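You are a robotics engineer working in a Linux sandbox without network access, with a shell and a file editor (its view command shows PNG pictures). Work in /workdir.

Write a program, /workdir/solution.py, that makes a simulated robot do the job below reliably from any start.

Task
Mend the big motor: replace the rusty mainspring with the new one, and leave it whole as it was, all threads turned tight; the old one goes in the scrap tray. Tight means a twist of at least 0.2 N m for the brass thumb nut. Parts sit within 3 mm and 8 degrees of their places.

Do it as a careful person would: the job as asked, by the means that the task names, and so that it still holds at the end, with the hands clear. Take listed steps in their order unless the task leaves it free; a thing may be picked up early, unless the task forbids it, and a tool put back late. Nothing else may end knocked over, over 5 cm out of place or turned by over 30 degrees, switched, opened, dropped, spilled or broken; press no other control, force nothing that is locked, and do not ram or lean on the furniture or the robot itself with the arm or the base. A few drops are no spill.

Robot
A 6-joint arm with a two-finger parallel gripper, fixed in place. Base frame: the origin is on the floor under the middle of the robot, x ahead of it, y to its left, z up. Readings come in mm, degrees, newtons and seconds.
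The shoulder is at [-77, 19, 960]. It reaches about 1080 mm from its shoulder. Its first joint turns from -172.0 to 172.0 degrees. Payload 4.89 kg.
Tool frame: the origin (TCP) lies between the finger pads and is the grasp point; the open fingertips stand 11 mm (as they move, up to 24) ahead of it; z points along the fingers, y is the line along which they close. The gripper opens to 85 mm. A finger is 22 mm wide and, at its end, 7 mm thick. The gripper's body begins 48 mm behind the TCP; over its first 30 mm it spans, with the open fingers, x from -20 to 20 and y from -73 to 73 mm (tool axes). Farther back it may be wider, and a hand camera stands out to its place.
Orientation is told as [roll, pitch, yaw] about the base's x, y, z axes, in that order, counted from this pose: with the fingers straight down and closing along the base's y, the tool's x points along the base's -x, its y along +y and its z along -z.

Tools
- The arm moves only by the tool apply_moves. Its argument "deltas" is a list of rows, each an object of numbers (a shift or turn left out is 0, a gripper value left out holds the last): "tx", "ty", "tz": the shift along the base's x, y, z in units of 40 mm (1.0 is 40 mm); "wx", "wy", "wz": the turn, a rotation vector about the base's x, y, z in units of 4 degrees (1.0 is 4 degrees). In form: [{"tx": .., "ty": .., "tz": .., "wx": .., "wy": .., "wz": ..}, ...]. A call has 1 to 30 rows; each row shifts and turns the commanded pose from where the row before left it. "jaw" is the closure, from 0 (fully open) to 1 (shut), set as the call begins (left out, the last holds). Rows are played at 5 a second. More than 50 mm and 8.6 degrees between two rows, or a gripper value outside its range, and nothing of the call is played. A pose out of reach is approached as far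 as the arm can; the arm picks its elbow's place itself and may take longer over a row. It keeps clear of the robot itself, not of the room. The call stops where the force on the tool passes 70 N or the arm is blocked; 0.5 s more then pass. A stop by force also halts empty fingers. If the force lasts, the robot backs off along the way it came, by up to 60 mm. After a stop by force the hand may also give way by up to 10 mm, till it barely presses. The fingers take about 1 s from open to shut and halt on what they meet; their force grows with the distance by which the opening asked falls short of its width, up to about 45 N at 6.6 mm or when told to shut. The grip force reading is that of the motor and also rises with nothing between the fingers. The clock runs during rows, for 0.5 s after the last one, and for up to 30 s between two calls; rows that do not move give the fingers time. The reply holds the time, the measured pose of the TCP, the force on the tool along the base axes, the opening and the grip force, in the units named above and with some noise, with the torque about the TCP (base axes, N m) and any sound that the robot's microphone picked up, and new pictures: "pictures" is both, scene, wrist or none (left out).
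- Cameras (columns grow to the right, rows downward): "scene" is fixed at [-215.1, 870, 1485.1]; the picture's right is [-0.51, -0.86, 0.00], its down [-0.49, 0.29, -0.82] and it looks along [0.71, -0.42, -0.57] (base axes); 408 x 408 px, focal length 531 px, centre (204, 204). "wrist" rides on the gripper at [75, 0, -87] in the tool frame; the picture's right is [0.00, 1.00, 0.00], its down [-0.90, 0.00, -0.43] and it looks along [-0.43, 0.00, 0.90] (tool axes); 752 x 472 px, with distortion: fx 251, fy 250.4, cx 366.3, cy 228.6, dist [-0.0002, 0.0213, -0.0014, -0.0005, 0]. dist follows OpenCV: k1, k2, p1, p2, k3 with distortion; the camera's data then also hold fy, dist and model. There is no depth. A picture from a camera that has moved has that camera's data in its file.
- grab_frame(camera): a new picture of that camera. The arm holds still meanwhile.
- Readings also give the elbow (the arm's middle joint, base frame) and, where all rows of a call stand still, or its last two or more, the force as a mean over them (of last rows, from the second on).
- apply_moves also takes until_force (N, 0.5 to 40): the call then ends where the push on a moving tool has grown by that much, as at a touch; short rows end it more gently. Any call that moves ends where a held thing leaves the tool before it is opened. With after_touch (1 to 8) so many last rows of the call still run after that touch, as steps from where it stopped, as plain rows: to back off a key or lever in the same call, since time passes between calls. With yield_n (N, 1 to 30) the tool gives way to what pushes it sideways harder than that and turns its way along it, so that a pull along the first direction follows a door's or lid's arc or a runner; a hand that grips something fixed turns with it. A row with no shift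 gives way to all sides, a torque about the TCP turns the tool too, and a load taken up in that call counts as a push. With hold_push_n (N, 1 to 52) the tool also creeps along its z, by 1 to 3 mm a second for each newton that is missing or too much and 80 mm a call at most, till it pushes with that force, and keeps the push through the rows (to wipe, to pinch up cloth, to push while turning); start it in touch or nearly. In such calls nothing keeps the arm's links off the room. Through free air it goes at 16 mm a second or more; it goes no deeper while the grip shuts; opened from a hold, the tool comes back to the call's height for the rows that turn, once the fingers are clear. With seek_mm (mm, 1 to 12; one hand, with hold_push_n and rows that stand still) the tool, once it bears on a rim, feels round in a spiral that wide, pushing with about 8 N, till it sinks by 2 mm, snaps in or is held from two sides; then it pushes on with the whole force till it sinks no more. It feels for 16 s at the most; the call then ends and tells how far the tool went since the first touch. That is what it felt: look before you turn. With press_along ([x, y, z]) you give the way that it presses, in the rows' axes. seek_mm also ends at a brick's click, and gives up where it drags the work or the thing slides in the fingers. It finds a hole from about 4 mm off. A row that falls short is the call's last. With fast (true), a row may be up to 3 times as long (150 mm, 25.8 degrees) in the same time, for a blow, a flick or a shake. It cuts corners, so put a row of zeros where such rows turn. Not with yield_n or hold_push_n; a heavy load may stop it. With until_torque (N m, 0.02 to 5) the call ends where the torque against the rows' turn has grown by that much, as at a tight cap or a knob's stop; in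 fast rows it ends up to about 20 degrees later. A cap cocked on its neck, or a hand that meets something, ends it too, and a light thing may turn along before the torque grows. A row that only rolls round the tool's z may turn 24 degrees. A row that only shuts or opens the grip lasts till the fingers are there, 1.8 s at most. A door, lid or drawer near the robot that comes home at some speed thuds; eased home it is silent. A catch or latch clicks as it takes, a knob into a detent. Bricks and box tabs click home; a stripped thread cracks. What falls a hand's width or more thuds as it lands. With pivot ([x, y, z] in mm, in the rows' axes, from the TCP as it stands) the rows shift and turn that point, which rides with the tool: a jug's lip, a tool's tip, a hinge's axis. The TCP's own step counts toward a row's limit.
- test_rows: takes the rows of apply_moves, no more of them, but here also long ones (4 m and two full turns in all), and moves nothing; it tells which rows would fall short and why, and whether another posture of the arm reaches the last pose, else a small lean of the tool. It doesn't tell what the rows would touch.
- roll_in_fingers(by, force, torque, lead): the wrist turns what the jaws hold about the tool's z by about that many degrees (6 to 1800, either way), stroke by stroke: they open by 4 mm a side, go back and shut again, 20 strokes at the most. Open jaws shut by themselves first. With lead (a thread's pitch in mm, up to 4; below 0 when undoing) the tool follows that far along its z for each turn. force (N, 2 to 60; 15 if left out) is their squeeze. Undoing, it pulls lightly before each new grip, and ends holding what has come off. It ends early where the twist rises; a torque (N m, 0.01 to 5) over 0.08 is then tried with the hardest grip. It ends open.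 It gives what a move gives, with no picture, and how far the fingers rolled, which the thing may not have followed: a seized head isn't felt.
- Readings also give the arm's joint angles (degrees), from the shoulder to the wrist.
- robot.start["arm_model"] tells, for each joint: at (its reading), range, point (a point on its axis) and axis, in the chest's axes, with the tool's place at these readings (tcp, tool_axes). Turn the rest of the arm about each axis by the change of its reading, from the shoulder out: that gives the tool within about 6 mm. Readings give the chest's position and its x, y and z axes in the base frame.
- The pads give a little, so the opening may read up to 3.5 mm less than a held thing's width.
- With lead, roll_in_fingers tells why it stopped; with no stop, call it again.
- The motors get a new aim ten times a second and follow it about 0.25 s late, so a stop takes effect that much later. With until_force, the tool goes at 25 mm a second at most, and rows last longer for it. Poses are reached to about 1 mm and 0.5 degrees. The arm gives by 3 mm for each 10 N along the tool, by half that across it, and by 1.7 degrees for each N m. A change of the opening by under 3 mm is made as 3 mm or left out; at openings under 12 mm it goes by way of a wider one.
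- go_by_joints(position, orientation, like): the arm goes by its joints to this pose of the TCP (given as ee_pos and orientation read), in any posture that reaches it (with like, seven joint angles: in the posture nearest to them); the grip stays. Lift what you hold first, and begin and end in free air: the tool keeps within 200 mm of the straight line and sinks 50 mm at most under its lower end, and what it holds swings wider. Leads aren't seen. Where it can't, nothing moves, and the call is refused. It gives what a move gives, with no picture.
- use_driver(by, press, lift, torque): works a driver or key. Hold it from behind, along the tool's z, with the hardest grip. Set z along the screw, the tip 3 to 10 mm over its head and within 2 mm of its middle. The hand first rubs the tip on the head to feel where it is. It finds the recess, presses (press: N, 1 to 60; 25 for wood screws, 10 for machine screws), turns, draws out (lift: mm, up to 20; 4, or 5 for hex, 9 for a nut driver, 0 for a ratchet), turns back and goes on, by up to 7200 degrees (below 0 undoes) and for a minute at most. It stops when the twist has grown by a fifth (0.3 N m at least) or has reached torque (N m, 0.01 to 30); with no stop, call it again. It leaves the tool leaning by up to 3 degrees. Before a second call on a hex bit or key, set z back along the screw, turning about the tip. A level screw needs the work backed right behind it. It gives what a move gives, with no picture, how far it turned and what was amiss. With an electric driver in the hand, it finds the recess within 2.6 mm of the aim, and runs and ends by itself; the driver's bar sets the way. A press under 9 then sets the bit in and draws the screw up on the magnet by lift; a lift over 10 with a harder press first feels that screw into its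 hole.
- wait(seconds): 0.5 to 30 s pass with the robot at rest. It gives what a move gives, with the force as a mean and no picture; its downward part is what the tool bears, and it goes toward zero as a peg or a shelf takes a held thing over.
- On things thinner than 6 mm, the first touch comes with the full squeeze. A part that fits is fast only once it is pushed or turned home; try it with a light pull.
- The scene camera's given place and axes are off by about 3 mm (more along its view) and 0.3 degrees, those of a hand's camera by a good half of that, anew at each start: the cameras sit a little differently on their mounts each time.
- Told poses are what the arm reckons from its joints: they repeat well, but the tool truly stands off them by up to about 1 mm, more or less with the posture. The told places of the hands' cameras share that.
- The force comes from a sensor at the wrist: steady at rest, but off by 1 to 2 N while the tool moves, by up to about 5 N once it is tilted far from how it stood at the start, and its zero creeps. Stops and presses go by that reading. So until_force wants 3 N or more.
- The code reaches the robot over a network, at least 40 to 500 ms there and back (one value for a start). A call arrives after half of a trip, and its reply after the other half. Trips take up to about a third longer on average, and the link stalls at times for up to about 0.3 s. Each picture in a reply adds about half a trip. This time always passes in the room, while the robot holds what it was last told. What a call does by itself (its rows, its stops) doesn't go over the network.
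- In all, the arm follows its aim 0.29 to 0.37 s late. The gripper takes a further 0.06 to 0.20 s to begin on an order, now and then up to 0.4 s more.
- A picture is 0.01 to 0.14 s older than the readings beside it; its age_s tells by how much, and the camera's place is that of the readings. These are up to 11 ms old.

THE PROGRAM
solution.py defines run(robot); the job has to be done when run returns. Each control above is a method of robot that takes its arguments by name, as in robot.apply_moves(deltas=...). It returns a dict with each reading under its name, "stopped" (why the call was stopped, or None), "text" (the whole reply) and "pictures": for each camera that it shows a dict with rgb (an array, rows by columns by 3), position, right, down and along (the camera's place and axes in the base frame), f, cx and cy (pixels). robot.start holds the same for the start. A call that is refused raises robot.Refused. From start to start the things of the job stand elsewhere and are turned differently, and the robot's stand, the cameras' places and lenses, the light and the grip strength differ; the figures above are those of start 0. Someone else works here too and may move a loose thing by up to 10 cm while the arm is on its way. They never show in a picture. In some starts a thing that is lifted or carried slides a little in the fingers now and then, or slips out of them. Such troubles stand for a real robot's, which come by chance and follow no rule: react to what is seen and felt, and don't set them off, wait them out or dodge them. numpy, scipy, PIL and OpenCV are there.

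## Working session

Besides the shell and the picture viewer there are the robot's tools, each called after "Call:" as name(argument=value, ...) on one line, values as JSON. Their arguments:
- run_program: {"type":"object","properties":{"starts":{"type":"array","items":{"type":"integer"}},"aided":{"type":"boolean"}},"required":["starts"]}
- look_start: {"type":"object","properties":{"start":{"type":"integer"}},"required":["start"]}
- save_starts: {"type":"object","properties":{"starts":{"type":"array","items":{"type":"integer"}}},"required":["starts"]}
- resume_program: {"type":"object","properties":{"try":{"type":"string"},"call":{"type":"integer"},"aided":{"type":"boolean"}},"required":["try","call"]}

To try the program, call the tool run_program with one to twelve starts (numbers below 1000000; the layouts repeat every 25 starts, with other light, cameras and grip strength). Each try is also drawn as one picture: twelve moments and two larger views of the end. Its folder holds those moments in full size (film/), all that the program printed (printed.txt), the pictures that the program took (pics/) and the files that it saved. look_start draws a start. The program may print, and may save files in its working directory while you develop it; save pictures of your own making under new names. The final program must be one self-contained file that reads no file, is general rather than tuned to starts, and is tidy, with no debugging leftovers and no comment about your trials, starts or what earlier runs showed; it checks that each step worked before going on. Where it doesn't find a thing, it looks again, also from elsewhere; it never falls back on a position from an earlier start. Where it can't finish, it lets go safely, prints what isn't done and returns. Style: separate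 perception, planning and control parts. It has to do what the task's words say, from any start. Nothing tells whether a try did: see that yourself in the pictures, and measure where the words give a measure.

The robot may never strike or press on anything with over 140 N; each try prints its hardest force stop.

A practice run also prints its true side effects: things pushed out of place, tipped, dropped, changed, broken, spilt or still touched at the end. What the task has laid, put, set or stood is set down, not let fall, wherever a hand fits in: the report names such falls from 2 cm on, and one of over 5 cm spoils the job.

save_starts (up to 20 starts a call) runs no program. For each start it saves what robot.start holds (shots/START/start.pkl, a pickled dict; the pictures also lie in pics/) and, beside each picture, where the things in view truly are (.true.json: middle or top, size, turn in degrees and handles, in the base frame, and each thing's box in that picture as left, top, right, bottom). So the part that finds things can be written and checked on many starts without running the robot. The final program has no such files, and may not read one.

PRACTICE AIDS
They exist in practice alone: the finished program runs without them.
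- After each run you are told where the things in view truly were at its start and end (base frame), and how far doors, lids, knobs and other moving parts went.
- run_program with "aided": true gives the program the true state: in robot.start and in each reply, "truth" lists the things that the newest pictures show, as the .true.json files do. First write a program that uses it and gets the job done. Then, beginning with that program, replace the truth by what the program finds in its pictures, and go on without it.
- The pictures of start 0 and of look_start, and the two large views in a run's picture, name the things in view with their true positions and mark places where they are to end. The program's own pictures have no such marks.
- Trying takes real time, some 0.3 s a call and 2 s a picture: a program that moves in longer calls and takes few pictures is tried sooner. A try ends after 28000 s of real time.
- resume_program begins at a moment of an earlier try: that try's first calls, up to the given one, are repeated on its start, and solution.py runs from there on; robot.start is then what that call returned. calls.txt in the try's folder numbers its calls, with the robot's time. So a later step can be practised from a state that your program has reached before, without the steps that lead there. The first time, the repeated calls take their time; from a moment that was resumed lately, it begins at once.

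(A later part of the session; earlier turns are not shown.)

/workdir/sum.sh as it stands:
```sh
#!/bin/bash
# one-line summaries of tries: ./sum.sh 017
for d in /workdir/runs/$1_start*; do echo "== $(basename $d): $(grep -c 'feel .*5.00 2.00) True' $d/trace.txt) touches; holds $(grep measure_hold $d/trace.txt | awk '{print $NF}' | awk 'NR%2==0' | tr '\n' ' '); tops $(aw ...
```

Call:
run_program(starts=[72,76,77,78,79,80,81,82,83,84,85,86], aided=true)

```text
start 72: the program ran to its end; ended at 1554 s after 464 calls; force stops 0; side effects: none; picture: runs/032_start72/film.png
truly, at the start (base frame, mm): new mainspring middle [532.0, 752.0, 769.0], turned 95.0 degrees; green top plate middle [612.0, 583.0, 812.0], turned -45.0 degrees; brass thumb nut middle [567.0, 628.0, 824.0], turned -45.0 degrees; brass thumb nut middle [657.0, 538.0, 824.0], turned -45.0 degrees; black winding knob middle [595.0, 600.0, 832.0], turned -45.0 degrees; rusty mainspring middle [595.0, 600.0, 785.0], turned -45.0 degrees; scrap tray top [820.0, 368.0, 764.0], turned -45.0 degrees
truly, at the end (base frame, mm): new mainspring middle [594.0, 600.0, 785.0], turned 95.0 degrees; brass train wheel middle [620.0, 575.0, 795.0], turned -51.0 degrees; green top plate middle [611.0, 583.0, 812.0], turned -45.0 degrees; brass thumb nut middle [566.0, 628.0, 824.0], turned 45.0 degrees; brass thumb nut middle [656.0, 538.0, 824.0], turned 28.0 degrees; black winding knob middle [594.0, 600.0, 832.0], turned -45.0 degrees; rusty mainspring middle [820.0, 368.0, 773.0], turned -135.0 degrees; scrap tray top [820.0, 368.0, 764.0], turned -45.0 degrees; big clockwork motor middle [611.0, 583.0, 798.0], turned -45.0 degrees; zero button middle [845.0, 640.0, 783.0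], slid to -0.0 (shut 0.0, open 3.0); tachometer spindle middle [791.0, 723.0, 770.0], turned to -0.0 degrees (shut 0.0, open 360.0); hand tachometer middle [834.0, 657.0, 772.0], turned 123.0 degrees; broken mainspring middle [855.0, 533.0, 764.0], turned -45.0 degrees; scrap tray middle [820.0, 368.0, 772.0], turned -45.0 degrees; cork work board middle [640.0, 873.0, 764.0], turned -44.0 degrees; black lead plug middle [859.0, 803.0, 767.0], turned -45.0 degrees
truly, parts that move: zero button slides from 0 (shut) to 3 (open) mm: -0 at the start, -0 to -0 on the way, -0 at the end; kitchen scale tare button slides from 0 (shut) to 2 (open) mm: -0 at the start, -0 to -0 on the way, -0 at the end; tachometer spindle turns from 0 (shut) to 360 (open) degrees: -0 at the start, -0 to -0 on the way, -0 at the end; tachometer pointer turns from 0 (shut) to 270 (open) degrees: 0 at the start, 0 to 0 on the way, 0 at the end; smooth black clockwork motor winding square turns from 0 (shut) to -360 (open) degrees: 0 at the start, 0 to 0 on the way, 0 at the end; smooth black clockwork motor drive shaft turns from 0 (shut) to 360 (open) degrees: 0 at the start, 0 to 0 on the way, 0 at the end; smooth black motor brake lever turns from 0 (shut) to -22 (open) degrees: 0 at the start, 0 to 0 on the way, 0 at the end; smooth black motor reversing lever turns from 0 (shut) to -20 (open) degrees: 0 at the start, 0 to 0 on the way, 0 at the end
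The motor is mended.

start 76: the program ran to its end; ended at 1730 s after 441 calls; force stops 0; side effects: none; picture: runs/032_start76/film.png
truly, at the start (base frame, mm): new mainspring middle [662.0, 601.0, 769.0], turned -107.0 degrees; green top plate middle [541.0, 725.0, 812.0], turned -45.0 degrees; brass thumb nut middle [496.0, 770.0, 824.0], turned -45.0 degrees; brass thumb nut middle [586.0, 680.0, 824.0], turned -45.0 degrees; black winding knob middle [524.0, 742.0, 832.0], turned -45.0 degrees; rusty mainspring middle [524.0, 742.0, 785.0], turned -45.0 degrees; scrap tray top [749.0, 509.0, 764.0], turned -45.0 degrees
truly, at the end (base frame, mm): new mainspring middle [523.0, 743.0, 785.0], turned -107.0 degrees; brass train wheel middle [549.0, 718.0, 795.0], turned -45.0 degrees; green top plate middle [541.0, 726.0, 812.0], turned -45.0 degrees; brass thumb nut middle [495.0, 771.0, 824.0], turned -115.0 degrees; brass thumb nut middle [585.0, 681.0, 824.0], turned 49.0 degrees; black winding knob middle [523.0, 743.0, 832.0], turned -45.0 degrees; rusty mainspring middle [750.0, 510.0, 773.0], turned -135.0 degrees; scrap tray top [749.0, 509.0, 764.0], turned -45.0 degrees; big clockwork motor middle [540.0, 726.0, 798.0], turned -45.0 degrees; tachometer spindle middle [720.0, 865.0, 770.0], turned to -0.0 degrees (shut 0.0, open 360.0); hand tachometer middle [763.0, 799.0, 772.0], turned 123.0 degrees; broken mainspring middle [784.0, 674.0, 764.0], turned -45.0 degrees; scrap tray middle [749.0, 509.0, 772.0], turned -45.0 degrees; cork work board middle [569.0, 1015.0, 764.0], turned -44.0 degrees; black lead plug middle [788.0, 945.0, 767.0], turned -45.0 degrees
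truly, parts that move: zero button slides from 0 (shut) to 3 (open) mm: -0 at the start, -0 to -0 on the way, -0 at the end; tachometer spindle turns from 0 (shut) to 360 (open) degrees: -0 at the start, -0 to -0 on the way, -0 at the end; kitchen scale tare button slides from 0 (shut) to 2 (open) mm: -0 at the start, -0 to -0 on the way, -0 at the end; tachometer pointer turns from 0 (shut) to 270 (open) degrees: 0 at the start, 0 to 0 on the way, 0 at the end
The motor is mended.

start 77: the program ran to its end; ended at 1716 s after 518 calls; force stops 0; side effects: none; picture: runs/032_start77/film.png
truly, at the start (base frame, mm): new mainspring middle [803.0, 557.0, 769.0], turned -45.0 degrees; ratchet wheel middle [630.0, 636.0, 804.0], turned -45.0 degrees; brass train wheel middle [656.0, 610.0, 795.0], turned -45.0 degrees; green top plate middle [647.0, 619.0, 812.0], turned -45.0 degrees; brass thumb nut middle [602.0, 664.0, 824.0], turned -45.0 degrees; brass thumb nut middle [692.0, 574.0, 824.0], turned -45.0 degrees; black winding knob middle [630.0, 636.0, 832.0], turned -45.0 degrees; rusty mainspring middle [630.0, 636.0, 785.0], turned -45.0 degrees; scrap tray top [856.0, 403.0, 764.0], turned -45.0 degrees
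truly, at the end (base frame, mm): new mainspring middle [630.0, 635.0, 785.0], turned 30.0 degrees; brass train wheel middle [656.0, 610.0, 795.0], turned -45.0 degrees; green top plate middle [646.0, 619.0, 812.0], turned -45.0 degrees; brass thumb nut middle [602.0, 663.0, 824.0], turned -130.0 degrees; brass thumb nut middle [692.0, 574.0, 824.0], turned 24.0 degrees; black winding knob middle [630.0, 635.0, 832.0], turned 6.0 degrees; rusty mainspring middle [855.0, 402.0, 773.0], turned -135.0 degrees; scrap tray top [856.0, 403.0, 764.0], turned -45.0 degrees; big clockwork motor middle [647.0, 619.0, 798.0], turned -45.0 degrees; zero button middle [881.0, 676.0, 783.0], slid to -0.0 (shut 0.0, open 3.0); tachometer spindle middle [827.0, 759.0, 770.0], turned to -0.0 degrees (shut 0.0, open 360.0); hand tachometer middle [870.0, 692.0, 772.0], turned 123.0 degrees; broken mainspring middle [891.0, 568.0, 764.0], turned -45.0 degrees; scrap tray middle [856.0, 403.0, 772.0], turned -45.0 degrees; cork work board middle [675.0, 909.0, 764.0], turned -44.0 degrees; black lead plug middle [895.0, 838.0, 767.0], turned -45.0 degrees
truly, parts that move: zero button slides from 0 (shut) to 3 (open) mm: -0 at the start, -0 to -0 on the way, -0 at the end; tachometer spindle turns from 0 (shut) to 360 (open) degrees: -0 at the start, -0 to -0 on the way, -0 at the end; tachometer pointer turns from 0 (shut) to 270 (open) degrees: 0 at the start, 0 to 0 on the way, 0 at the end; kitchen scale tare button slides from 0 (shut) to 2 (open) mm: -0 at the start, -0 to -0 on the way, -0 at the end; smooth black clockwork motor winding square turns from 0 (shut) to -360 (open) degrees: 0 at the start, 0 to 0 on the way, 0 at the end; electric motor reversing lever turns from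 0 (shut) to 28 (open) degrees: 0 at the start, 0 to 0 on the way, 0 at the end; smooth black clockwork motor drive shaft turns from 0 (shut) to 360 (open) degrees: 0 at the start, 0 to 0 on the way, 0 at the end; smooth black motor brake lever turns from 0 (shut) to -22 (open) degrees: 0 at the start, 0 to 0 on the way, 0 at the end
The motor is mended.

start 78: the program ran to its end; ended at 1741 s after 461 calls; force stops 0; side effects: none; picture: runs/032_start78/film.png
truly, at the start (base frame, mm): new mainspring middle [697.0, 513.0, 769.0], turned -120.0 degrees; green top plate middle [612.0, 654.0, 812.0], turned -45.0 degrees; brass thumb nut middle [567.0, 699.0, 824.0], turned -45.0 degrees; brass thumb nut middle [657.0, 609.0, 824.0], turned -45.0 degrees; black winding knob middle [595.0, 671.0, 832.0], turned -45.0 degrees; rusty mainspring middle [595.0, 671.0, 785.0], turned -45.0 degrees; scrap tray top [820.0, 438.0, 764.0], turned -45.0 degrees
truly, at the end (base frame, mm): new mainspring middle [594.0, 671.0, 785.0], turned -120.0 degrees; brass train wheel middle [620.0, 645.0, 795.0], turned -45.0 degrees; green top plate middle [612.0, 654.0, 812.0], turned -45.0 degrees; brass thumb nut middle [567.0, 699.0, 824.0], turned 44.0 degrees; brass thumb nut middle [656.0, 609.0, 824.0], turned 26.0 degrees; black winding knob middle [594.0, 671.0, 832.0], turned -45.0 degrees; rusty mainspring middle [819.0, 437.0, 773.0], turned -135.0 degrees; scrap tray top [820.0, 438.0, 764.0], turned -45.0 degrees; big clockwork motor middle [611.0, 654.0, 798.0], turned -45.0 degrees; tachometer spindle middle [791.0, 794.0, 770.0], turned to -0.0 degrees (shut 0.0, open 360.0); hand tachometer middle [834.0, 728.0, 772.0], turned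 123.0 degrees; broken mainspring middle [855.0, 603.0, 764.0], turned -45.0 degrees; scrap tray middle [820.0, 438.0, 772.0], turned -45.0 degrees; cork work board middle [640.0, 944.0, 764.0], turned -44.0 degrees; black lead plug middle [859.0, 874.0, 767.0], turned -45.0 degrees
truly, parts that move: tachometer spindle turns from 0 (shut) to 360 (open) degrees: -0 at the start, -0 to -0 on the way, -0 at the end; tachometer pointer turns from 0 (shut) to 270 (open) degrees: 0 at the start, 0 to 0 on the way, 0 at the end; zero button slides from 0 (shut) to 3 (open) mm: -0 at the start, -0 to -0 on the way, -0 at the end; kitchen scale tare button slides from 0 (shut) to 2 (open) mm: -0 at the start, -0 to -0 on the way, -0 at the end; smooth black clockwork motor winding square turns from 0 (shut) to -360 (open) degrees: 0 at the start, 0 to 0 on the way, 0 at the end; smooth black motor brake lever turns from 0 (shut) to -22 (open) degrees: 0 at the start, 0 to 0 on the way, 0 at the end; outer terminal nut turns from 0 (shut) to 360 (open) degrees: -0 at the start, -0 to -0 on the way, -0 at the end; electric motor reversing lever turns from 0 (shut) to 28 (open) degrees: 0 at the start, 0 to 0 on the way, 0 at the end
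the top plate is no longer where it was; trying again
The motor is mended.

start 79: the program ran to its end; ended at 1709 s after 470 calls; force stops 0; side effects: none; picture: runs/032_start79/film.png
truly, at the start (base frame, mm): new mainspring middle [645.0, 372.0, 769.0], turned 150.0 degrees; green top plate middle [576.0, 548.0, 812.0], turned -45.0 degrees; brass thumb nut middle [531.0, 593.0, 824.0], turned -45.0 degrees; brass thumb nut middle [621.0, 503.0, 824.0], turned -45.0 degrees; black winding knob middle [559.0, 565.0, 832.0], turned -45.0 degrees; rusty mainspring middle [559.0, 565.0, 785.0], turned -45.0 degrees; scrap tray top [785.0, 332.0, 764.0], turned -45.0 degrees
truly, at the end (base frame, mm): new mainspring middle [559.0, 565.0, 785.0], turned 150.0 degrees; brass train wheel middle [585.0, 538.0, 795.0], turned -45.0 degrees; green top plate middle [576.0, 548.0, 812.0], turned -46.0 degrees; brass thumb nut middle [532.0, 593.0, 824.0], turned 47.0 degrees; brass thumb nut middle [620.0, 502.0, 824.0], turned 23.0 degrees; black winding knob middle [559.0, 565.0, 832.0], turned -45.0 degrees; rusty mainspring middle [785.0, 333.0, 773.0], turned -135.0 degrees; scrap tray top [785.0, 332.0, 764.0], turned -45.0 degrees; big clockwork motor middle [576.0, 548.0, 798.0], turned -46.0 degrees; zero button middle [810.0, 605.0, 783.0], slid to -0.0 (shut 0.0, open 3.0); tachometer spindle middle [756.0, 688.0, 770.0], turned to -0.0 degrees (shut 0.0, open 360.0); hand tachometer middle [799.0, 622.0, 772.0], turned 123.0 degrees; broken mainspring middle [820.0, 497.0, 764.0], turned -45.0 degrees; scrap tray middle [785.0, 332.0, 772.0], turned -45.0 degrees; cork work board middle [605.0, 838.0, 764.0], turned -44.0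 degrees; black lead plug middle [824.0, 767.0, 767.0], turned -45.0 degrees
truly, parts that move: zero button slides from 0 (shut) to 3 (open) mm: -0 at the start, -0 to -0 on the way, -0 at the end; kitchen scale tare button slides from 0 (shut) to 2 (open) mm: -0 at the start, -0 to -0 on the way, -0 at the end; tachometer spindle turns from 0 (shut) to 360 (open) degrees: -0 at the start, -0 to -0 on the way, -0 at the end; tachometer pointer turns from 0 (shut) to 270 (open) degrees: 0 at the start, 0 to 0 on the way, 0 at the end; smooth black clockwork motor winding square turns from 0 (shut) to -360 (open) degrees: 0 at the start, 0 to 0 on the way, 0 at the end; smooth black clockwork motor drive shaft turns from 0 (shut) to 360 (open) degrees: 0 at the start, 0 to 0 on the way, 0 at the end; smooth black motor brake lever turns from 0 (shut) to -22 (open) degrees: 0 at the start, 0 to 0 on the way, 0 at the end; smooth black motor reversing lever turns from 0 (shut) to -20 (open) degrees: 0 at the start, 0 to 0 on the way, 0 at the end
The motor is mended.

start 80: the program ran to its end; ended at 1609 s after 459 calls; force stops 0; side effects: none; picture: runs/032_start80/film.png
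truly, at the start (base frame, mm): new mainspring middle [513.0, 488.0, 769.0], turned -87.0 degrees; brass train wheel middle [479.0, 645.0, 795.0], turned -45.0 degrees; green top plate middle [470.0, 654.0, 812.0], turned -45.0 degrees; brass thumb nut middle [425.0, 699.0, 824.0], turned -45.0 degrees; brass thumb nut middle [515.0, 609.0, 824.0], turned -45.0 degrees; black winding knob middle [453.0, 671.0, 832.0], turned -45.0 degrees; rusty mainspring middle [453.0, 671.0, 785.0], turned -45.0 degrees; scrap tray top [679.0, 438.0, 764.0], turned -45.0 degrees
truly, at the end (base frame, mm): new mainspring middle [454.0, 671.0, 785.0], turned -88.0 degrees; brass train wheel middle [479.0, 645.0, 795.0], turned -45.0 degrees; green top plate middle [471.0, 654.0, 812.0], turned -45.0 degrees; brass thumb nut middle [426.0, 699.0, 824.0], turned -113.0 degrees; brass thumb nut middle [515.0, 609.0, 824.0], turned 48.0 degrees; black winding knob middle [454.0, 671.0, 832.0], turned -45.0 degrees; rusty mainspring middle [679.0, 438.0, 773.0], turned -135.0 degrees; scrap tray top [679.0, 438.0, 764.0], turned -45.0 degrees; big clockwork motor middle [470.0, 654.0, 798.0], turned -45.0 degrees; tachometer spindle middle [650.0, 794.0, 770.0], turned to -0.0 degrees (shut 0.0, open 360.0); hand tachometer middle [693.0, 728.0, 772.0], turned 123.0 degrees; broken mainspring middle [714.0, 603.0, 764.0], turned -45.0 degrees; scrap tray middle [679.0, 438.0, 772.0], turned -45.0 degrees; cork work board middle [499.0, 944.0, 764.0], turned -44.0 degrees; black lead plug middle [718.0, 874.0, 767.0], turned -45.0 degrees
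truly, parts that move: zero button slides from 0 (shut) to 3 (open) mm: -0 at the start, -0 to -0 on the way, -0 at the end; tachometer spindle turns from 0 (shut) to 360 (open) degrees: -0 at the start, -0 to -0 on the way, -0 at the end; tachometer pointer turns from 0 (shut) to 270 (open) degrees: 0 at the start, 0 to 0 on the way, 0 at the end; smooth black clockwork motor winding square turns from 0 (shut) to -360 (open) degrees: 0 at the start, 0 to 0 on the way, 0 at the end; kitchen scale tare button slides from 0 (shut) to 2 (open) mm: -0 at the start, -0 to -0 on the way, -0 at the end
The motor is mended.

start 81: the program ran to its end; ended at 1599 s after 472 calls; force stops 0; side effects: none; picture: runs/032_start81/film.png
truly, at the start (base frame, mm): new mainspring middle [619.0, 432.0, 769.0], turned -56.0 degrees; brass train wheel middle [620.0, 575.0, 795.0], turned -45.0 degrees; green top plate middle [612.0, 583.0, 812.0], turned -45.0 degrees; brass thumb nut middle [567.0, 628.0, 824.0], turned -45.0 degrees; brass thumb nut middle [657.0, 538.0, 824.0], turned -45.0 degrees; black winding knob middle [595.0, 600.0, 832.0], turned -45.0 degrees; rusty mainspring middle [595.0, 600.0, 785.0], turned -45.0 degrees; scrap tray top [765.0, 383.0, 764.0], turned -129.0 degrees
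truly, at the end (base frame, mm): new mainspring middle [595.0, 601.0, 785.0], turned -56.0 degrees; brass train wheel middle [620.0, 575.0, 795.0], turned -45.0 degrees; green top plate middle [612.0, 583.0, 812.0], turned -45.0 degrees; brass thumb nut middle [567.0, 628.0, 824.0], turned 46.0 degrees; brass thumb nut middle [656.0, 538.0, 824.0], turned 25.0 degrees; black winding knob middle [595.0, 600.0, 832.0], turned -45.0 degrees; rusty mainspring middle [764.0, 383.0, 773.0], turned 141.0 degrees; scrap tray top [765.0, 383.0, 764.0], turned -129.0 degrees; big clockwork motor middle [612.0, 583.0, 798.0], turned -45.0 degrees; zero button middle [845.0, 640.0, 783.0], slid to -0.0 (shut 0.0, open 3.0); tachometer spindle middle [791.0, 723.0, 770.0], turned to -0.0 degrees (shut 0.0, open 360.0); hand tachometer middle [834.0, 657.0, 772.0], turned 123.0 degrees; scrap tray middle [765.0, 383.0, 772.0], turned -129.0 degrees; broken mainspring middle [855.0, 533.0, 764.0], turned -45.0 degrees; cork work board middle [640.0, 873.0, 764.0], turned -44.0 degrees; black lead plug middle [859.0, 803.0, 767.0], turned -45.0 degrees
truly, parts that move: tachometer spindle turns from 0 (shut) to 360 (open) degrees: -0 at the start, -0 to -0 on the way, -0 at the end; zero button slides from 0 (shut) to 3 (open) mm: -0 at the start, -0 to -0 on the way, -0 at the end; tachometer pointer turns from 0 (shut) to 270 (open) degrees: 0 at the start, 0 to 0 on the way, 0 at the end; smooth black clockwork motor winding square turns from 0 (shut) to -360 (open) degrees: 0 at the start, 0 to 0 on the way, 0 at the end; smooth black clockwork motor drive shaft turns from 0 (shut) to 360 (open) degrees: 0 at the start, 0 to 0 on the way, 0 at the end; kitchen scale tare button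 slides from 0 (shut) to 2 (open) mm: -0 at the start, -0 to -0 on the way, -0 at the end; electric motor reversing lever turns from 0 (shut) to 28 (open) degrees: 0 at the start, 0 to 0 on the way, 0 at the end; smooth black motor brake lever turns from 0 (shut) to -22 (open) degrees: 0 at the start, 0 to 0 on the way, 0 at the end
the ratchet wheel is no longer where it was; trying again
The motor is mended.

start 82: the program ran to its end; ended at 817 s after 201 calls; force stops 0; side effects: none; picture: runs/032_start82/film.png
truly, at the start (base frame, mm): new mainspring middle [698.0, 509.0, 769.0], turned 169.0 degrees; brass train wheel middle [620.0, 645.0, 795.0], turned -45.0 degrees; green top plate middle [612.0, 654.0, 812.0], turned -45.0 degrees; brass thumb nut middle [567.0, 699.0, 824.0], turned -45.0 degrees; brass thumb nut middle [657.0, 609.0, 824.0], turned -45.0 degrees; black winding knob middle [595.0, 671.0, 832.0], turned -45.0 degrees; rusty mainspring middle [595.0, 671.0, 785.0], turned -45.0 degrees; scrap tray top [820.0, 438.0, 764.0], turned -45.0 degrees; scrap tray middle [820.0, 438.0, 772.0], turned -45.0 degrees
truly, at the end (base frame, mm): new mainspring middle [698.0, 509.0, 769.0], turned 169.0 degrees; ratchet wheel middle [595.0, 671.0, 804.0], turned -45.0 degrees; brass train wheel middle [620.0, 645.0, 795.0], turned -45.0 degrees; green top plate middle [459.0, 891.0, 766.0], turned -42.0 degrees; brass thumb nut middle [471.0, 711.0, 766.0], turned 75.0 degrees; brass thumb nut middle [739.0, 569.0, 766.0], turned 52.0 degrees; black winding knob middle [506.0, 760.0, 769.0], turned -45.0 degrees; rusty mainspring middle [595.0, 671.0, 785.0], turned -45.0 degrees; scrap tray top [820.0, 438.0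, 764.0], turned -45.0 degrees; big clockwork motor middle [612.0, 654.0, 798.0], turned -45.0 degrees; tachometer spindle middle [791.0, 794.0, 770.0], turned to -0.0 degrees (shut 0.0, open 360.0); hand tachometer middle [834.0, 728.0, 772.0], turned 123.0 degrees; broken mainspring middle [855.0, 603.0, 764.0], turned -45.0 degrees; scrap tray middle [820.0, 438.0, 772.0], turned -45.0 degrees; cork work board middle [640.0, 944.0, 764.0], turned -44.0 degrees; black lead plug middle [859.0, 874.0, 767.0], turned -45.0 degrees
truly, parts that move: zero button slides from 0 (shut) to 3 (open) mm: -0 at the start, -0 to -0 on the way, -0 at the end; tachometer spindle turns from 0 (shut) to 360 (open) degrees: -0 at the start, -0 to -0 on the way, -0 at the end; tachometer pointer turns from 0 (shut) to 270 (open) degrees: 0 at the start, 0 to 0 on the way, 0 at the end; kitchen scale tare button slides from 0 (shut) to 2 (open) mm: -0 at the start, -0 to -0 on the way, -0 at the end; smooth black clockwork motor winding square turns from 0 (shut) to -360 (open) degrees: 0 at the start, 0 to 0 on the way, 0 at the end; electric motor reversing lever turns from 0 (shut) to 28 (open) degrees: 0 at the start, 0 to 0 on the way, 0 at the end; inner terminal nut turns from 0 (shut) to 360 (open) degrees: -0 at the start, -0 to -0 on the way, -0 at the end; outer terminal nut turns from 0 (shut) to 360 (open) degrees: -0 at the start, -0 to -0 on the way, -0 at the end
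the top plate slipped out of the fingers; trying again
the fingers did not close on the top plate; trying again
the top plate is out of reach; trying again
the top plate is out of reach; trying again
the top plate is out of reach; trying again
the top plate is out of reach; trying again
the top plate is out of reach; trying again
Stopped: the top plate is out of reach. Not done: take off the top plate; take off the ratchet wheel; take off the train wheel; put the rusty mainspring in the scrap tray; put on the new mainspring; put on the train wheel; put on the ratchet wheel; put on the top plate; put on the second thumb nut; put on the first thumb nut; put on the winding knob.

start 83: the program ran to its end; ended at 1765 s after 491 calls; force stops 0; side effects: none; picture: runs/032_start83/film.png
truly, at the start (base frame, mm): new mainspring middle [830.0, 528.0, 769.0], turned 133.0 degrees; brass train wheel middle [656.0, 610.0, 795.0], turned -45.0 degrees; green top plate middle [647.0, 619.0, 812.0], turned -45.0 degrees; brass thumb nut middle [602.0, 664.0, 824.0], turned -45.0 degrees; brass thumb nut middle [692.0, 574.0, 824.0], turned -45.0 degrees; black winding knob middle [630.0, 636.0, 832.0], turned -45.0 degrees; rusty mainspring middle [630.0, 636.0, 785.0], turned -45.0 degrees; scrap tray top [745.0, 432.0, 764.0], turned -48.0 degrees
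truly, at the end (base frame, mm): new mainspring middle [630.0, 636.0, 785.0], turned -137.0 degrees; brass train wheel middle [656.0, 610.0, 795.0], turned -45.0 degrees; green top plate middle [647.0, 619.0, 812.0], turned -45.0 degrees; brass thumb nut middle [602.0, 663.0, 824.0], turned 48.0 degrees; brass thumb nut middle [692.0, 574.0, 824.0], turned 28.0 degrees; black winding knob middle [630.0, 636.0, 832.0], turned -45.0 degrees; rusty mainspring middle [744.0, 432.0, 773.0], turned -138.0 degrees; scrap tray top [745.0, 432.0, 764.0], turned -48.0 degrees; big clockwork motor middle [647.0, 619.0, 798.0], turned -45.0 degrees; scrap tray middle [745.0, 432.0, 772.0], turned -48.0 degrees; zero button middle [881.0, 676.0, 783.0], slid to -0.0 (shut 0.0, open 3.0); tachometer spindle middle [827.0, 759.0, 770.0], turned to -0.0 degrees (shut 0.0, open 360.0); hand tachometer middle [870.0, 692.0, 772.0], turned 123.0 degrees; broken mainspring middle [891.0, 568.0, 764.0], turned -45.0 degrees; cork work board middle [675.0, 909.0, 764.0], turned -44.0 degrees; black lead plug middle [895.0, 838.0, 767.0], turned -45.0 degrees
truly, parts that move: tachometer spindle turns from 0 (shut) to 360 (open) degrees: -0 at the start, -0 to -0 on the way, -0 at the end; zero button slides from 0 (shut) to 3 (open) mm: -0 at the start, -0 to -0 on the way, -0 at the end; tachometer pointer turns from 0 (shut) to 270 (open) degrees: 0 at the start, 0 to 0 on the way, 0 at the end; kitchen scale tare button slides from 0 (shut) to 2 (open) mm: -0 at the start, -0 to -0 on the way, -0 at the end; smooth black clockwork motor winding square turns from 0 (shut) to -360 (open) degrees: 0 at the start, 0 to 0 on the way, 0 at the end; smooth black clockwork motor drive shaft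 turns from 0 (shut) to 360 (open) degrees: 0 at the start, 0 to 0 on the way, 0 at the end; electric motor reversing lever turns from 0 (shut) to 28 (open) degrees: 0 at the start, 0 to 0 on the way, 0 at the end; inner terminal nut turns from 0 (shut) to 360 (open) degrees: -0 at the start, -0 to -0 on the way, -0 at the end
the top plate is no longer where it was; trying again
The motor is mended.

start 84: the program ran to its end; ended at 1564 s after 456 calls; force stops 0; side effects: none; picture: runs/032_start84/film.png
truly, at the start (base frame, mm): new mainspring middle [436.0, 607.0, 769.0], turned 110.0 degrees; brass train wheel middle [514.0, 681.0, 795.0], turned -45.0 degrees; green top plate middle [506.0, 689.0, 812.0], turned -45.0 degrees; brass thumb nut middle [461.0, 734.0, 824.0], turned -45.0 degrees; brass thumb nut middle [550.0, 645.0, 824.0], turned -45.0 degrees; black winding knob middle [489.0, 706.0, 832.0], turned -45.0 degrees; rusty mainspring middle [489.0, 706.0, 785.0], turned -45.0 degrees; scrap tray top [642.0, 544.0, 764.0], turned 99.0 degrees
truly, at the end (base frame, mm): new mainspring middle [489.0, 707.0, 785.0], turned 110.0 degrees; brass train wheel middle [514.0, 681.0, 795.0], turned -49.0 degrees; green top plate middle [506.0, 690.0, 812.0], turned -45.0 degrees; brass thumb nut middle [461.0, 735.0, 824.0], turned -116.0 degrees; brass thumb nut middle [550.0, 645.0, 824.0], turned -131.0 degrees; black winding knob middle [489.0, 707.0, 832.0], turned -45.0 degrees; rusty mainspring middle [641.0, 544.0, 773.0], turned -175.0 degrees; scrap tray top [642.0, 544.0, 764.0], turned 99.0 degrees; big clockwork motor middle [506.0, 690.0, 798.0], turned -45.0 degrees; scrap tray middle [642.0, 544.0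, 772.0], turned 99.0 degrees; tachometer spindle middle [685.0, 830.0, 770.0], turned to -0.0 degrees (shut 0.0, open 360.0); hand tachometer middle [728.0, 763.0, 772.0], turned 123.0 degrees; broken mainspring middle [749.0, 639.0, 764.0], turned -45.0 degrees; cork work board middle [534.0, 979.0, 764.0], turned -44.0 degrees; black lead plug middle [753.0, 909.0, 767.0], turned -45.0 degrees
truly, parts that move: tachometer pointer turns from 0 (shut) to 270 (open) degrees: 0 at the start, 0 to 0 on the way, 0 at the end; zero button slides from 0 (shut) to 3 (open) mm: -0 at the start, -0 to -0 on the way, -0 at the end; tachometer spindle turns from 0 (shut) to 360 (open) degrees: -0 at the start, -0 to -0 on the way, -0 at the end; kitchen scale tare button slides from 0 (shut) to 2 (open) mm: -0 at the start, -0 to -0 on the way, -0 at the end; smooth black clockwork motor drive shaft turns from 0 (shut) to 360 (open) degrees: 0 at the start, 0 to 0 on the way, 0 at the end; smooth black motor brake lever turns from 0 (shut) to -22 (open) degrees: 0 at the start, 0 to 0 on the way, 0 at the end; smooth black motor reversing lever turns from 0 (shut) to -20 (open) degrees: 0 at the start, 0 to 0 on the way, 0 at the end; crackle black motor brake lever turns from 0 (shut) to 24 (open) degrees: 0 at the start, 0 to 0 on the way, 0 at the end
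The motor is mended.

start 85: the program ran to its end; ended at 1580 s after 459 calls; force stops 0; side effects: none; picture: runs/032_start85/film.png
truly, at the start (base frame, mm): new mainspring middle [678.0, 440.0, 769.0], turned -135.0 degrees; brass train wheel middle [620.0, 575.0, 795.0], turned -45.0 degrees; green top plate middle [612.0, 583.0, 812.0], turned -45.0 degrees; brass thumb nut middle [567.0, 628.0, 824.0], turned -45.0 degrees; brass thumb nut middle [657.0, 538.0, 824.0], turned -45.0 degrees; black winding knob middle [595.0, 600.0, 832.0], turned -45.0 degrees; rusty mainspring middle [595.0, 600.0, 785.0], turned -45.0 degrees; scrap tray top [820.0, 368.0, 764.0], turned -45.0 degrees
truly, at the end (base frame, mm): new mainspring middle [595.0, 601.0, 785.0], turned -135.0 degrees; brass train wheel middle [620.0, 575.0, 795.0], turned -45.0 degrees; green top plate middle [612.0, 583.0, 812.0], turned -45.0 degrees; brass thumb nut middle [567.0, 628.0, 824.0], turned 47.0 degrees; brass thumb nut middle [657.0, 539.0, 824.0], turned 33.0 degrees; black winding knob middle [595.0, 600.0, 832.0], turned -45.0 degrees; rusty mainspring middle [819.0, 368.0, 773.0], turned -135.0 degrees; scrap tray top [820.0, 368.0, 764.0], turned -45.0 degrees; big clockwork motor middle [612.0, 583.0, 798.0], turned -45.0 degrees; zero button middle [845.0, 640.0, 783.0], slid to -0.0 (shut 0.0, open 3.0); tachometer spindle middle [791.0, 723.0, 770.0], turned to -0.0 degrees (shut 0.0, open 360.0); hand tachometer middle [834.0, 657.0, 772.0], turned 123.0 degrees; broken mainspring middle [855.0, 533.0, 764.0], turned -45.0 degrees; scrap tray middle [820.0, 368.0, 772.0], turned -45.0 degrees; cork work board middle [640.0, 873.0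, 764.0], turned -44.0 degrees; black lead plug middle [859.0, 803.0, 767.0], turned -45.0 degrees
truly, parts that move: zero button slides from 0 (shut) to 3 (open) mm: -0 at the start, -0 to -0 on the way, -0 at the end; kitchen scale tare button slides from 0 (shut) to 2 (open) mm: -0 at the start, -0 to -0 on the way, -0 at the end; tachometer pointer turns from 0 (shut) to 270 (open) degrees: 0 at the start, 0 to 0 on the way, 0 at the end; tachometer spindle turns from 0 (shut) to 360 (open) degrees: -0 at the start, -0 to -0 on the way, -0 at the end; smooth black clockwork motor winding square turns from 0 (shut) to -360 (open) degrees: 0 at the start, 0 to 0 on the way, 0 at the end; smooth black clockwork motor drive shaft turns from 0 (shut) to 360 (open) degrees: 0 at the start, 0 to 0 on the way, 0 at the end; electric motor reversing lever turns from 0 (shut) to 28 (open) degrees: 0 at the start, 0 to 0 on the way, 0 at the end; inner terminal nut turns from 0 (shut) to 360 (open) degrees: -0 at the start, -0 to -0 on the way, -0 at the end
The motor is mended.

start 86: the program ran to its end; ended at 1645 s after 482 calls; force stops 0; side effects: none; picture: runs/032_start86/film.png
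truly, at the start (base frame, mm): new mainspring middle [493.0, 786.0, 769.0], turned -163.0 degrees; brass train wheel middle [620.0, 645.0, 795.0], turned -45.0 degrees; green top plate middle [612.0, 654.0, 812.0], turned -45.0 degrees; brass thumb nut middle [567.0, 699.0, 824.0], turned -45.0 degrees; brass thumb nut middle [657.0, 609.0, 824.0], turned -45.0 degrees; black winding knob middle [595.0, 671.0, 832.0], turned -45.0 degrees; rusty mainspring middle [595.0, 671.0, 785.0], turned -45.0 degrees; scrap tray top [820.0, 438.0, 764.0], turned -45.0 degrees
truly, at the end (base frame, mm): new mainspring middle [595.0, 671.0, 785.0], turned -160.0 degrees; brass train wheel middle [620.0, 645.0, 795.0], turned -47.0 degrees; green top plate middle [611.0, 654.0, 812.0], turned -45.0 degrees; brass thumb nut middle [566.0, 699.0, 824.0], turned -131.0 degrees; brass thumb nut middle [656.0, 609.0, 824.0], turned 26.0 degrees; black winding knob middle [594.0, 671.0, 832.0], turned -45.0 degrees; rusty mainspring middle [820.0, 438.0, 773.0], turned -135.0 degrees; scrap tray top [820.0, 438.0, 764.0], turned -45.0 degrees; big clockwork motor middle [611.0, 654.0, 798.0], turned -45.0 degrees; zero button middle [845.0, 711.0, 783.0], slid to -0.0 (shut 0.0, open 3.0); tachometer spindle middle [791.0, 794.0, 770.0], turned to -0.0 degrees (shut 0.0, open 360.0); hand tachometer middle [834.0, 728.0, 772.0], turned 123.0 degrees; broken mainspring middle [855.0, 603.0, 764.0], turned -45.0 degrees; scrap tray middle [820.0, 438.0, 772.0], turned -45.0 degrees; cork work board middle [640.0, 944.0, 764.0], turned -44.0 degrees; black lead plug middle [859.0, 874.0, 767.0], turned -45.0 degrees
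truly, parts that move: zero button slides from 0 (shut) to 3 (open) mm: -0 at the start, -0 to -0 on the way, -0 at the end; tachometer spindle turns from 0 (shut) to 360 (open) degrees: -0 at the start, -0 to -0 on the way, -0 at the end; tachometer pointer turns from 0 (shut) to 270 (open) degrees: 0 at the start, 0 to 0 on the way, 0 at the end; kitchen scale tare button slides from 0 (shut) to 2 (open) mm: -0 at the start, -0 to -0 on the way, -0 at the end; smooth black clockwork motor winding square turns from 0 (shut) to -360 (open) degrees: 0 at the start, 0 to 0 on the way, 0 at the end; electric motor reversing lever turns from 0 (shut) to 28 (open) degrees: 0 at the start, 0 to 0 on the way, 0 at the end; outer terminal nut turns from 0 (shut) to 360 (open) degrees: -0 at the start, -0 to -0 on the way, -0 at the end; smooth black motor reversing lever turns from 0 (shut) to -20 (open) degrees: 0 at the start, 0 to 0 on the way, 0 at the end
the train wheel slipped out of the fingers; trying again
the train wheel slipped out of the fingers; trying again
The motor is mended.
```

```bash
cd /workdir && ./sum.sh 032 | head -80 && wc -l src/*.py
```

```text
== 032_start72: 7 touches; holds 0.05 0.06 0.19 0.11 0.03 0.32 0.16 ; tops 0.10 0.40 0.20 0.10 0.10 0.20 0.40 ; tw 0.35/0.38 0.44/0.5 
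== 032_start76: 7 touches; holds 0.16 0.15 0.19 0.03 0.10 0.40 0.12 ; tops 0.20 0.40 0.30 0.20 0.10 0.30 0.40 ; tw 0.37/0.4 0.39/0.36 
 225   948s     ! stopped in row 4: the held thing left the tool; the commanded pose is now the measured one
 254  1014s     ! stopped in row 4: the held thing left the tool; the commanded pose is now the measured one
== 032_start77: 7 touches; holds 0.40 0.48 0.27 0.12 0.35 0.30 0.62 0.20 ; tops 0.20 0.20 0.30 0.10 0.10 0.20 0.30 ; tw 0.36/0.45 0.4/0.37 
== 032_start78: 7 touches; holds 0.07 0.21 0.10 0.19 0.13 0.54 0.14 ; tops -0.10 -0.20 -0.10 -0.30 0.10 0.00 -0.10 ; tw 0.39/0.44 0.27/0.4 
 289  1071s PRINT the top plate is no longer where it was; trying again
== 032_start79: 10 touches; holds 0.04 0.28 0.26 0.09 0.19 0.21 0.11 ; tops 0.30 0.30 0.30 0.20 0.30 0.30 0.40 ; tw 0.4/0.4 0.38/0.42 
== 032_start80: 7 touches; holds 0.18 0.17 0.27 0.10 0.11 0.23 0.11 ; tops 0.10 0.10 0.20 0.20 0.20 0.30 0.30 ; tw 0.35/0.4 0.27/0.38 
== 032_start81: 7 touches; holds 0.13 0.27 0.09 0.35 0.10 0.32 0.13 ; tops 0.20 0.00 -0.10 -0.10 0.20 -0.10 0.10 ; tw 0.39/0.46 0.41/0.4 
 264   932s PRINT the ratchet wheel is no longer where it was; trying again
== 032_start82: 0 touches; holds ; tops ; tw 
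 120   656s PRINT the top plate slipped out of the fingers; trying again
 139   698s PRINT the fingers did not close on the top plate; trying again
 150   721s PRINT the top plate is out of reach; trying again
 160   740s PRINT the top plate is out of reach; trying again
 170   758s PRINT the top plate is out of reach; trying again
 180   776s PRINT the top plate is out of reach; trying again
 190   795s PRINT the top plate is out of reach; trying again
 200   813s PRINT Stopped: the top plate is out of reach. Not done: take off the top plate; take off the ratchet wheel; take off the train wheel; put 
== 032_start83: 7 touches; holds 0.38 0.17 0.16 0.08 0.85 0.19 0.10 ; tops -0.20 -0.30 -0.10 -0.20 -0.10 -0.20 -0.30 ; tw 0.41/0.41 0.43/0.39 
 182   800s     ! stopped in row 2: the held thing left the tool; the commanded pose is now the measured one
 319  1112s PRINT the top plate is no longer where it was; trying again
== 032_start84: 7 touches; holds 0.07 0.15 0.11 0.20 0.30 0.45 0.08 ; tops -0.10 -0.10 0.00 -0.30 -0.20 -0.20 -0.10 ; tw 0.37/0.35 0.38/0.34 
== 032_start85: 7 touches; holds 0.17 0.26 0.07 0.15 0.03 0.49 0.15 ; tops -0.10 -0.10 0.00 -0.10 0.10 0.20 0.10 ; tw 0.35/0.36 0.3/0.38 
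== 032_start86: 7 touches; holds 0.11 0.20 0.13 0.17 0.23 0.30 0.13 ; tops 0.00 0.10 0.00 0.00 -0.10 0.00 -0.20 ; tw 0.3/0.36 0.31/0.32 
 160   710s PRINT the train wheel slipped out of the fingers; trying again
 173   736s PRINT the train wheel slipped out of the fingers; trying again
  201 src/a_parts.py
  510 src/b_see.py
  350 src/c_plan.py
  169 src/d_arm.py
  601 src/e_job.py
 1831 total
```

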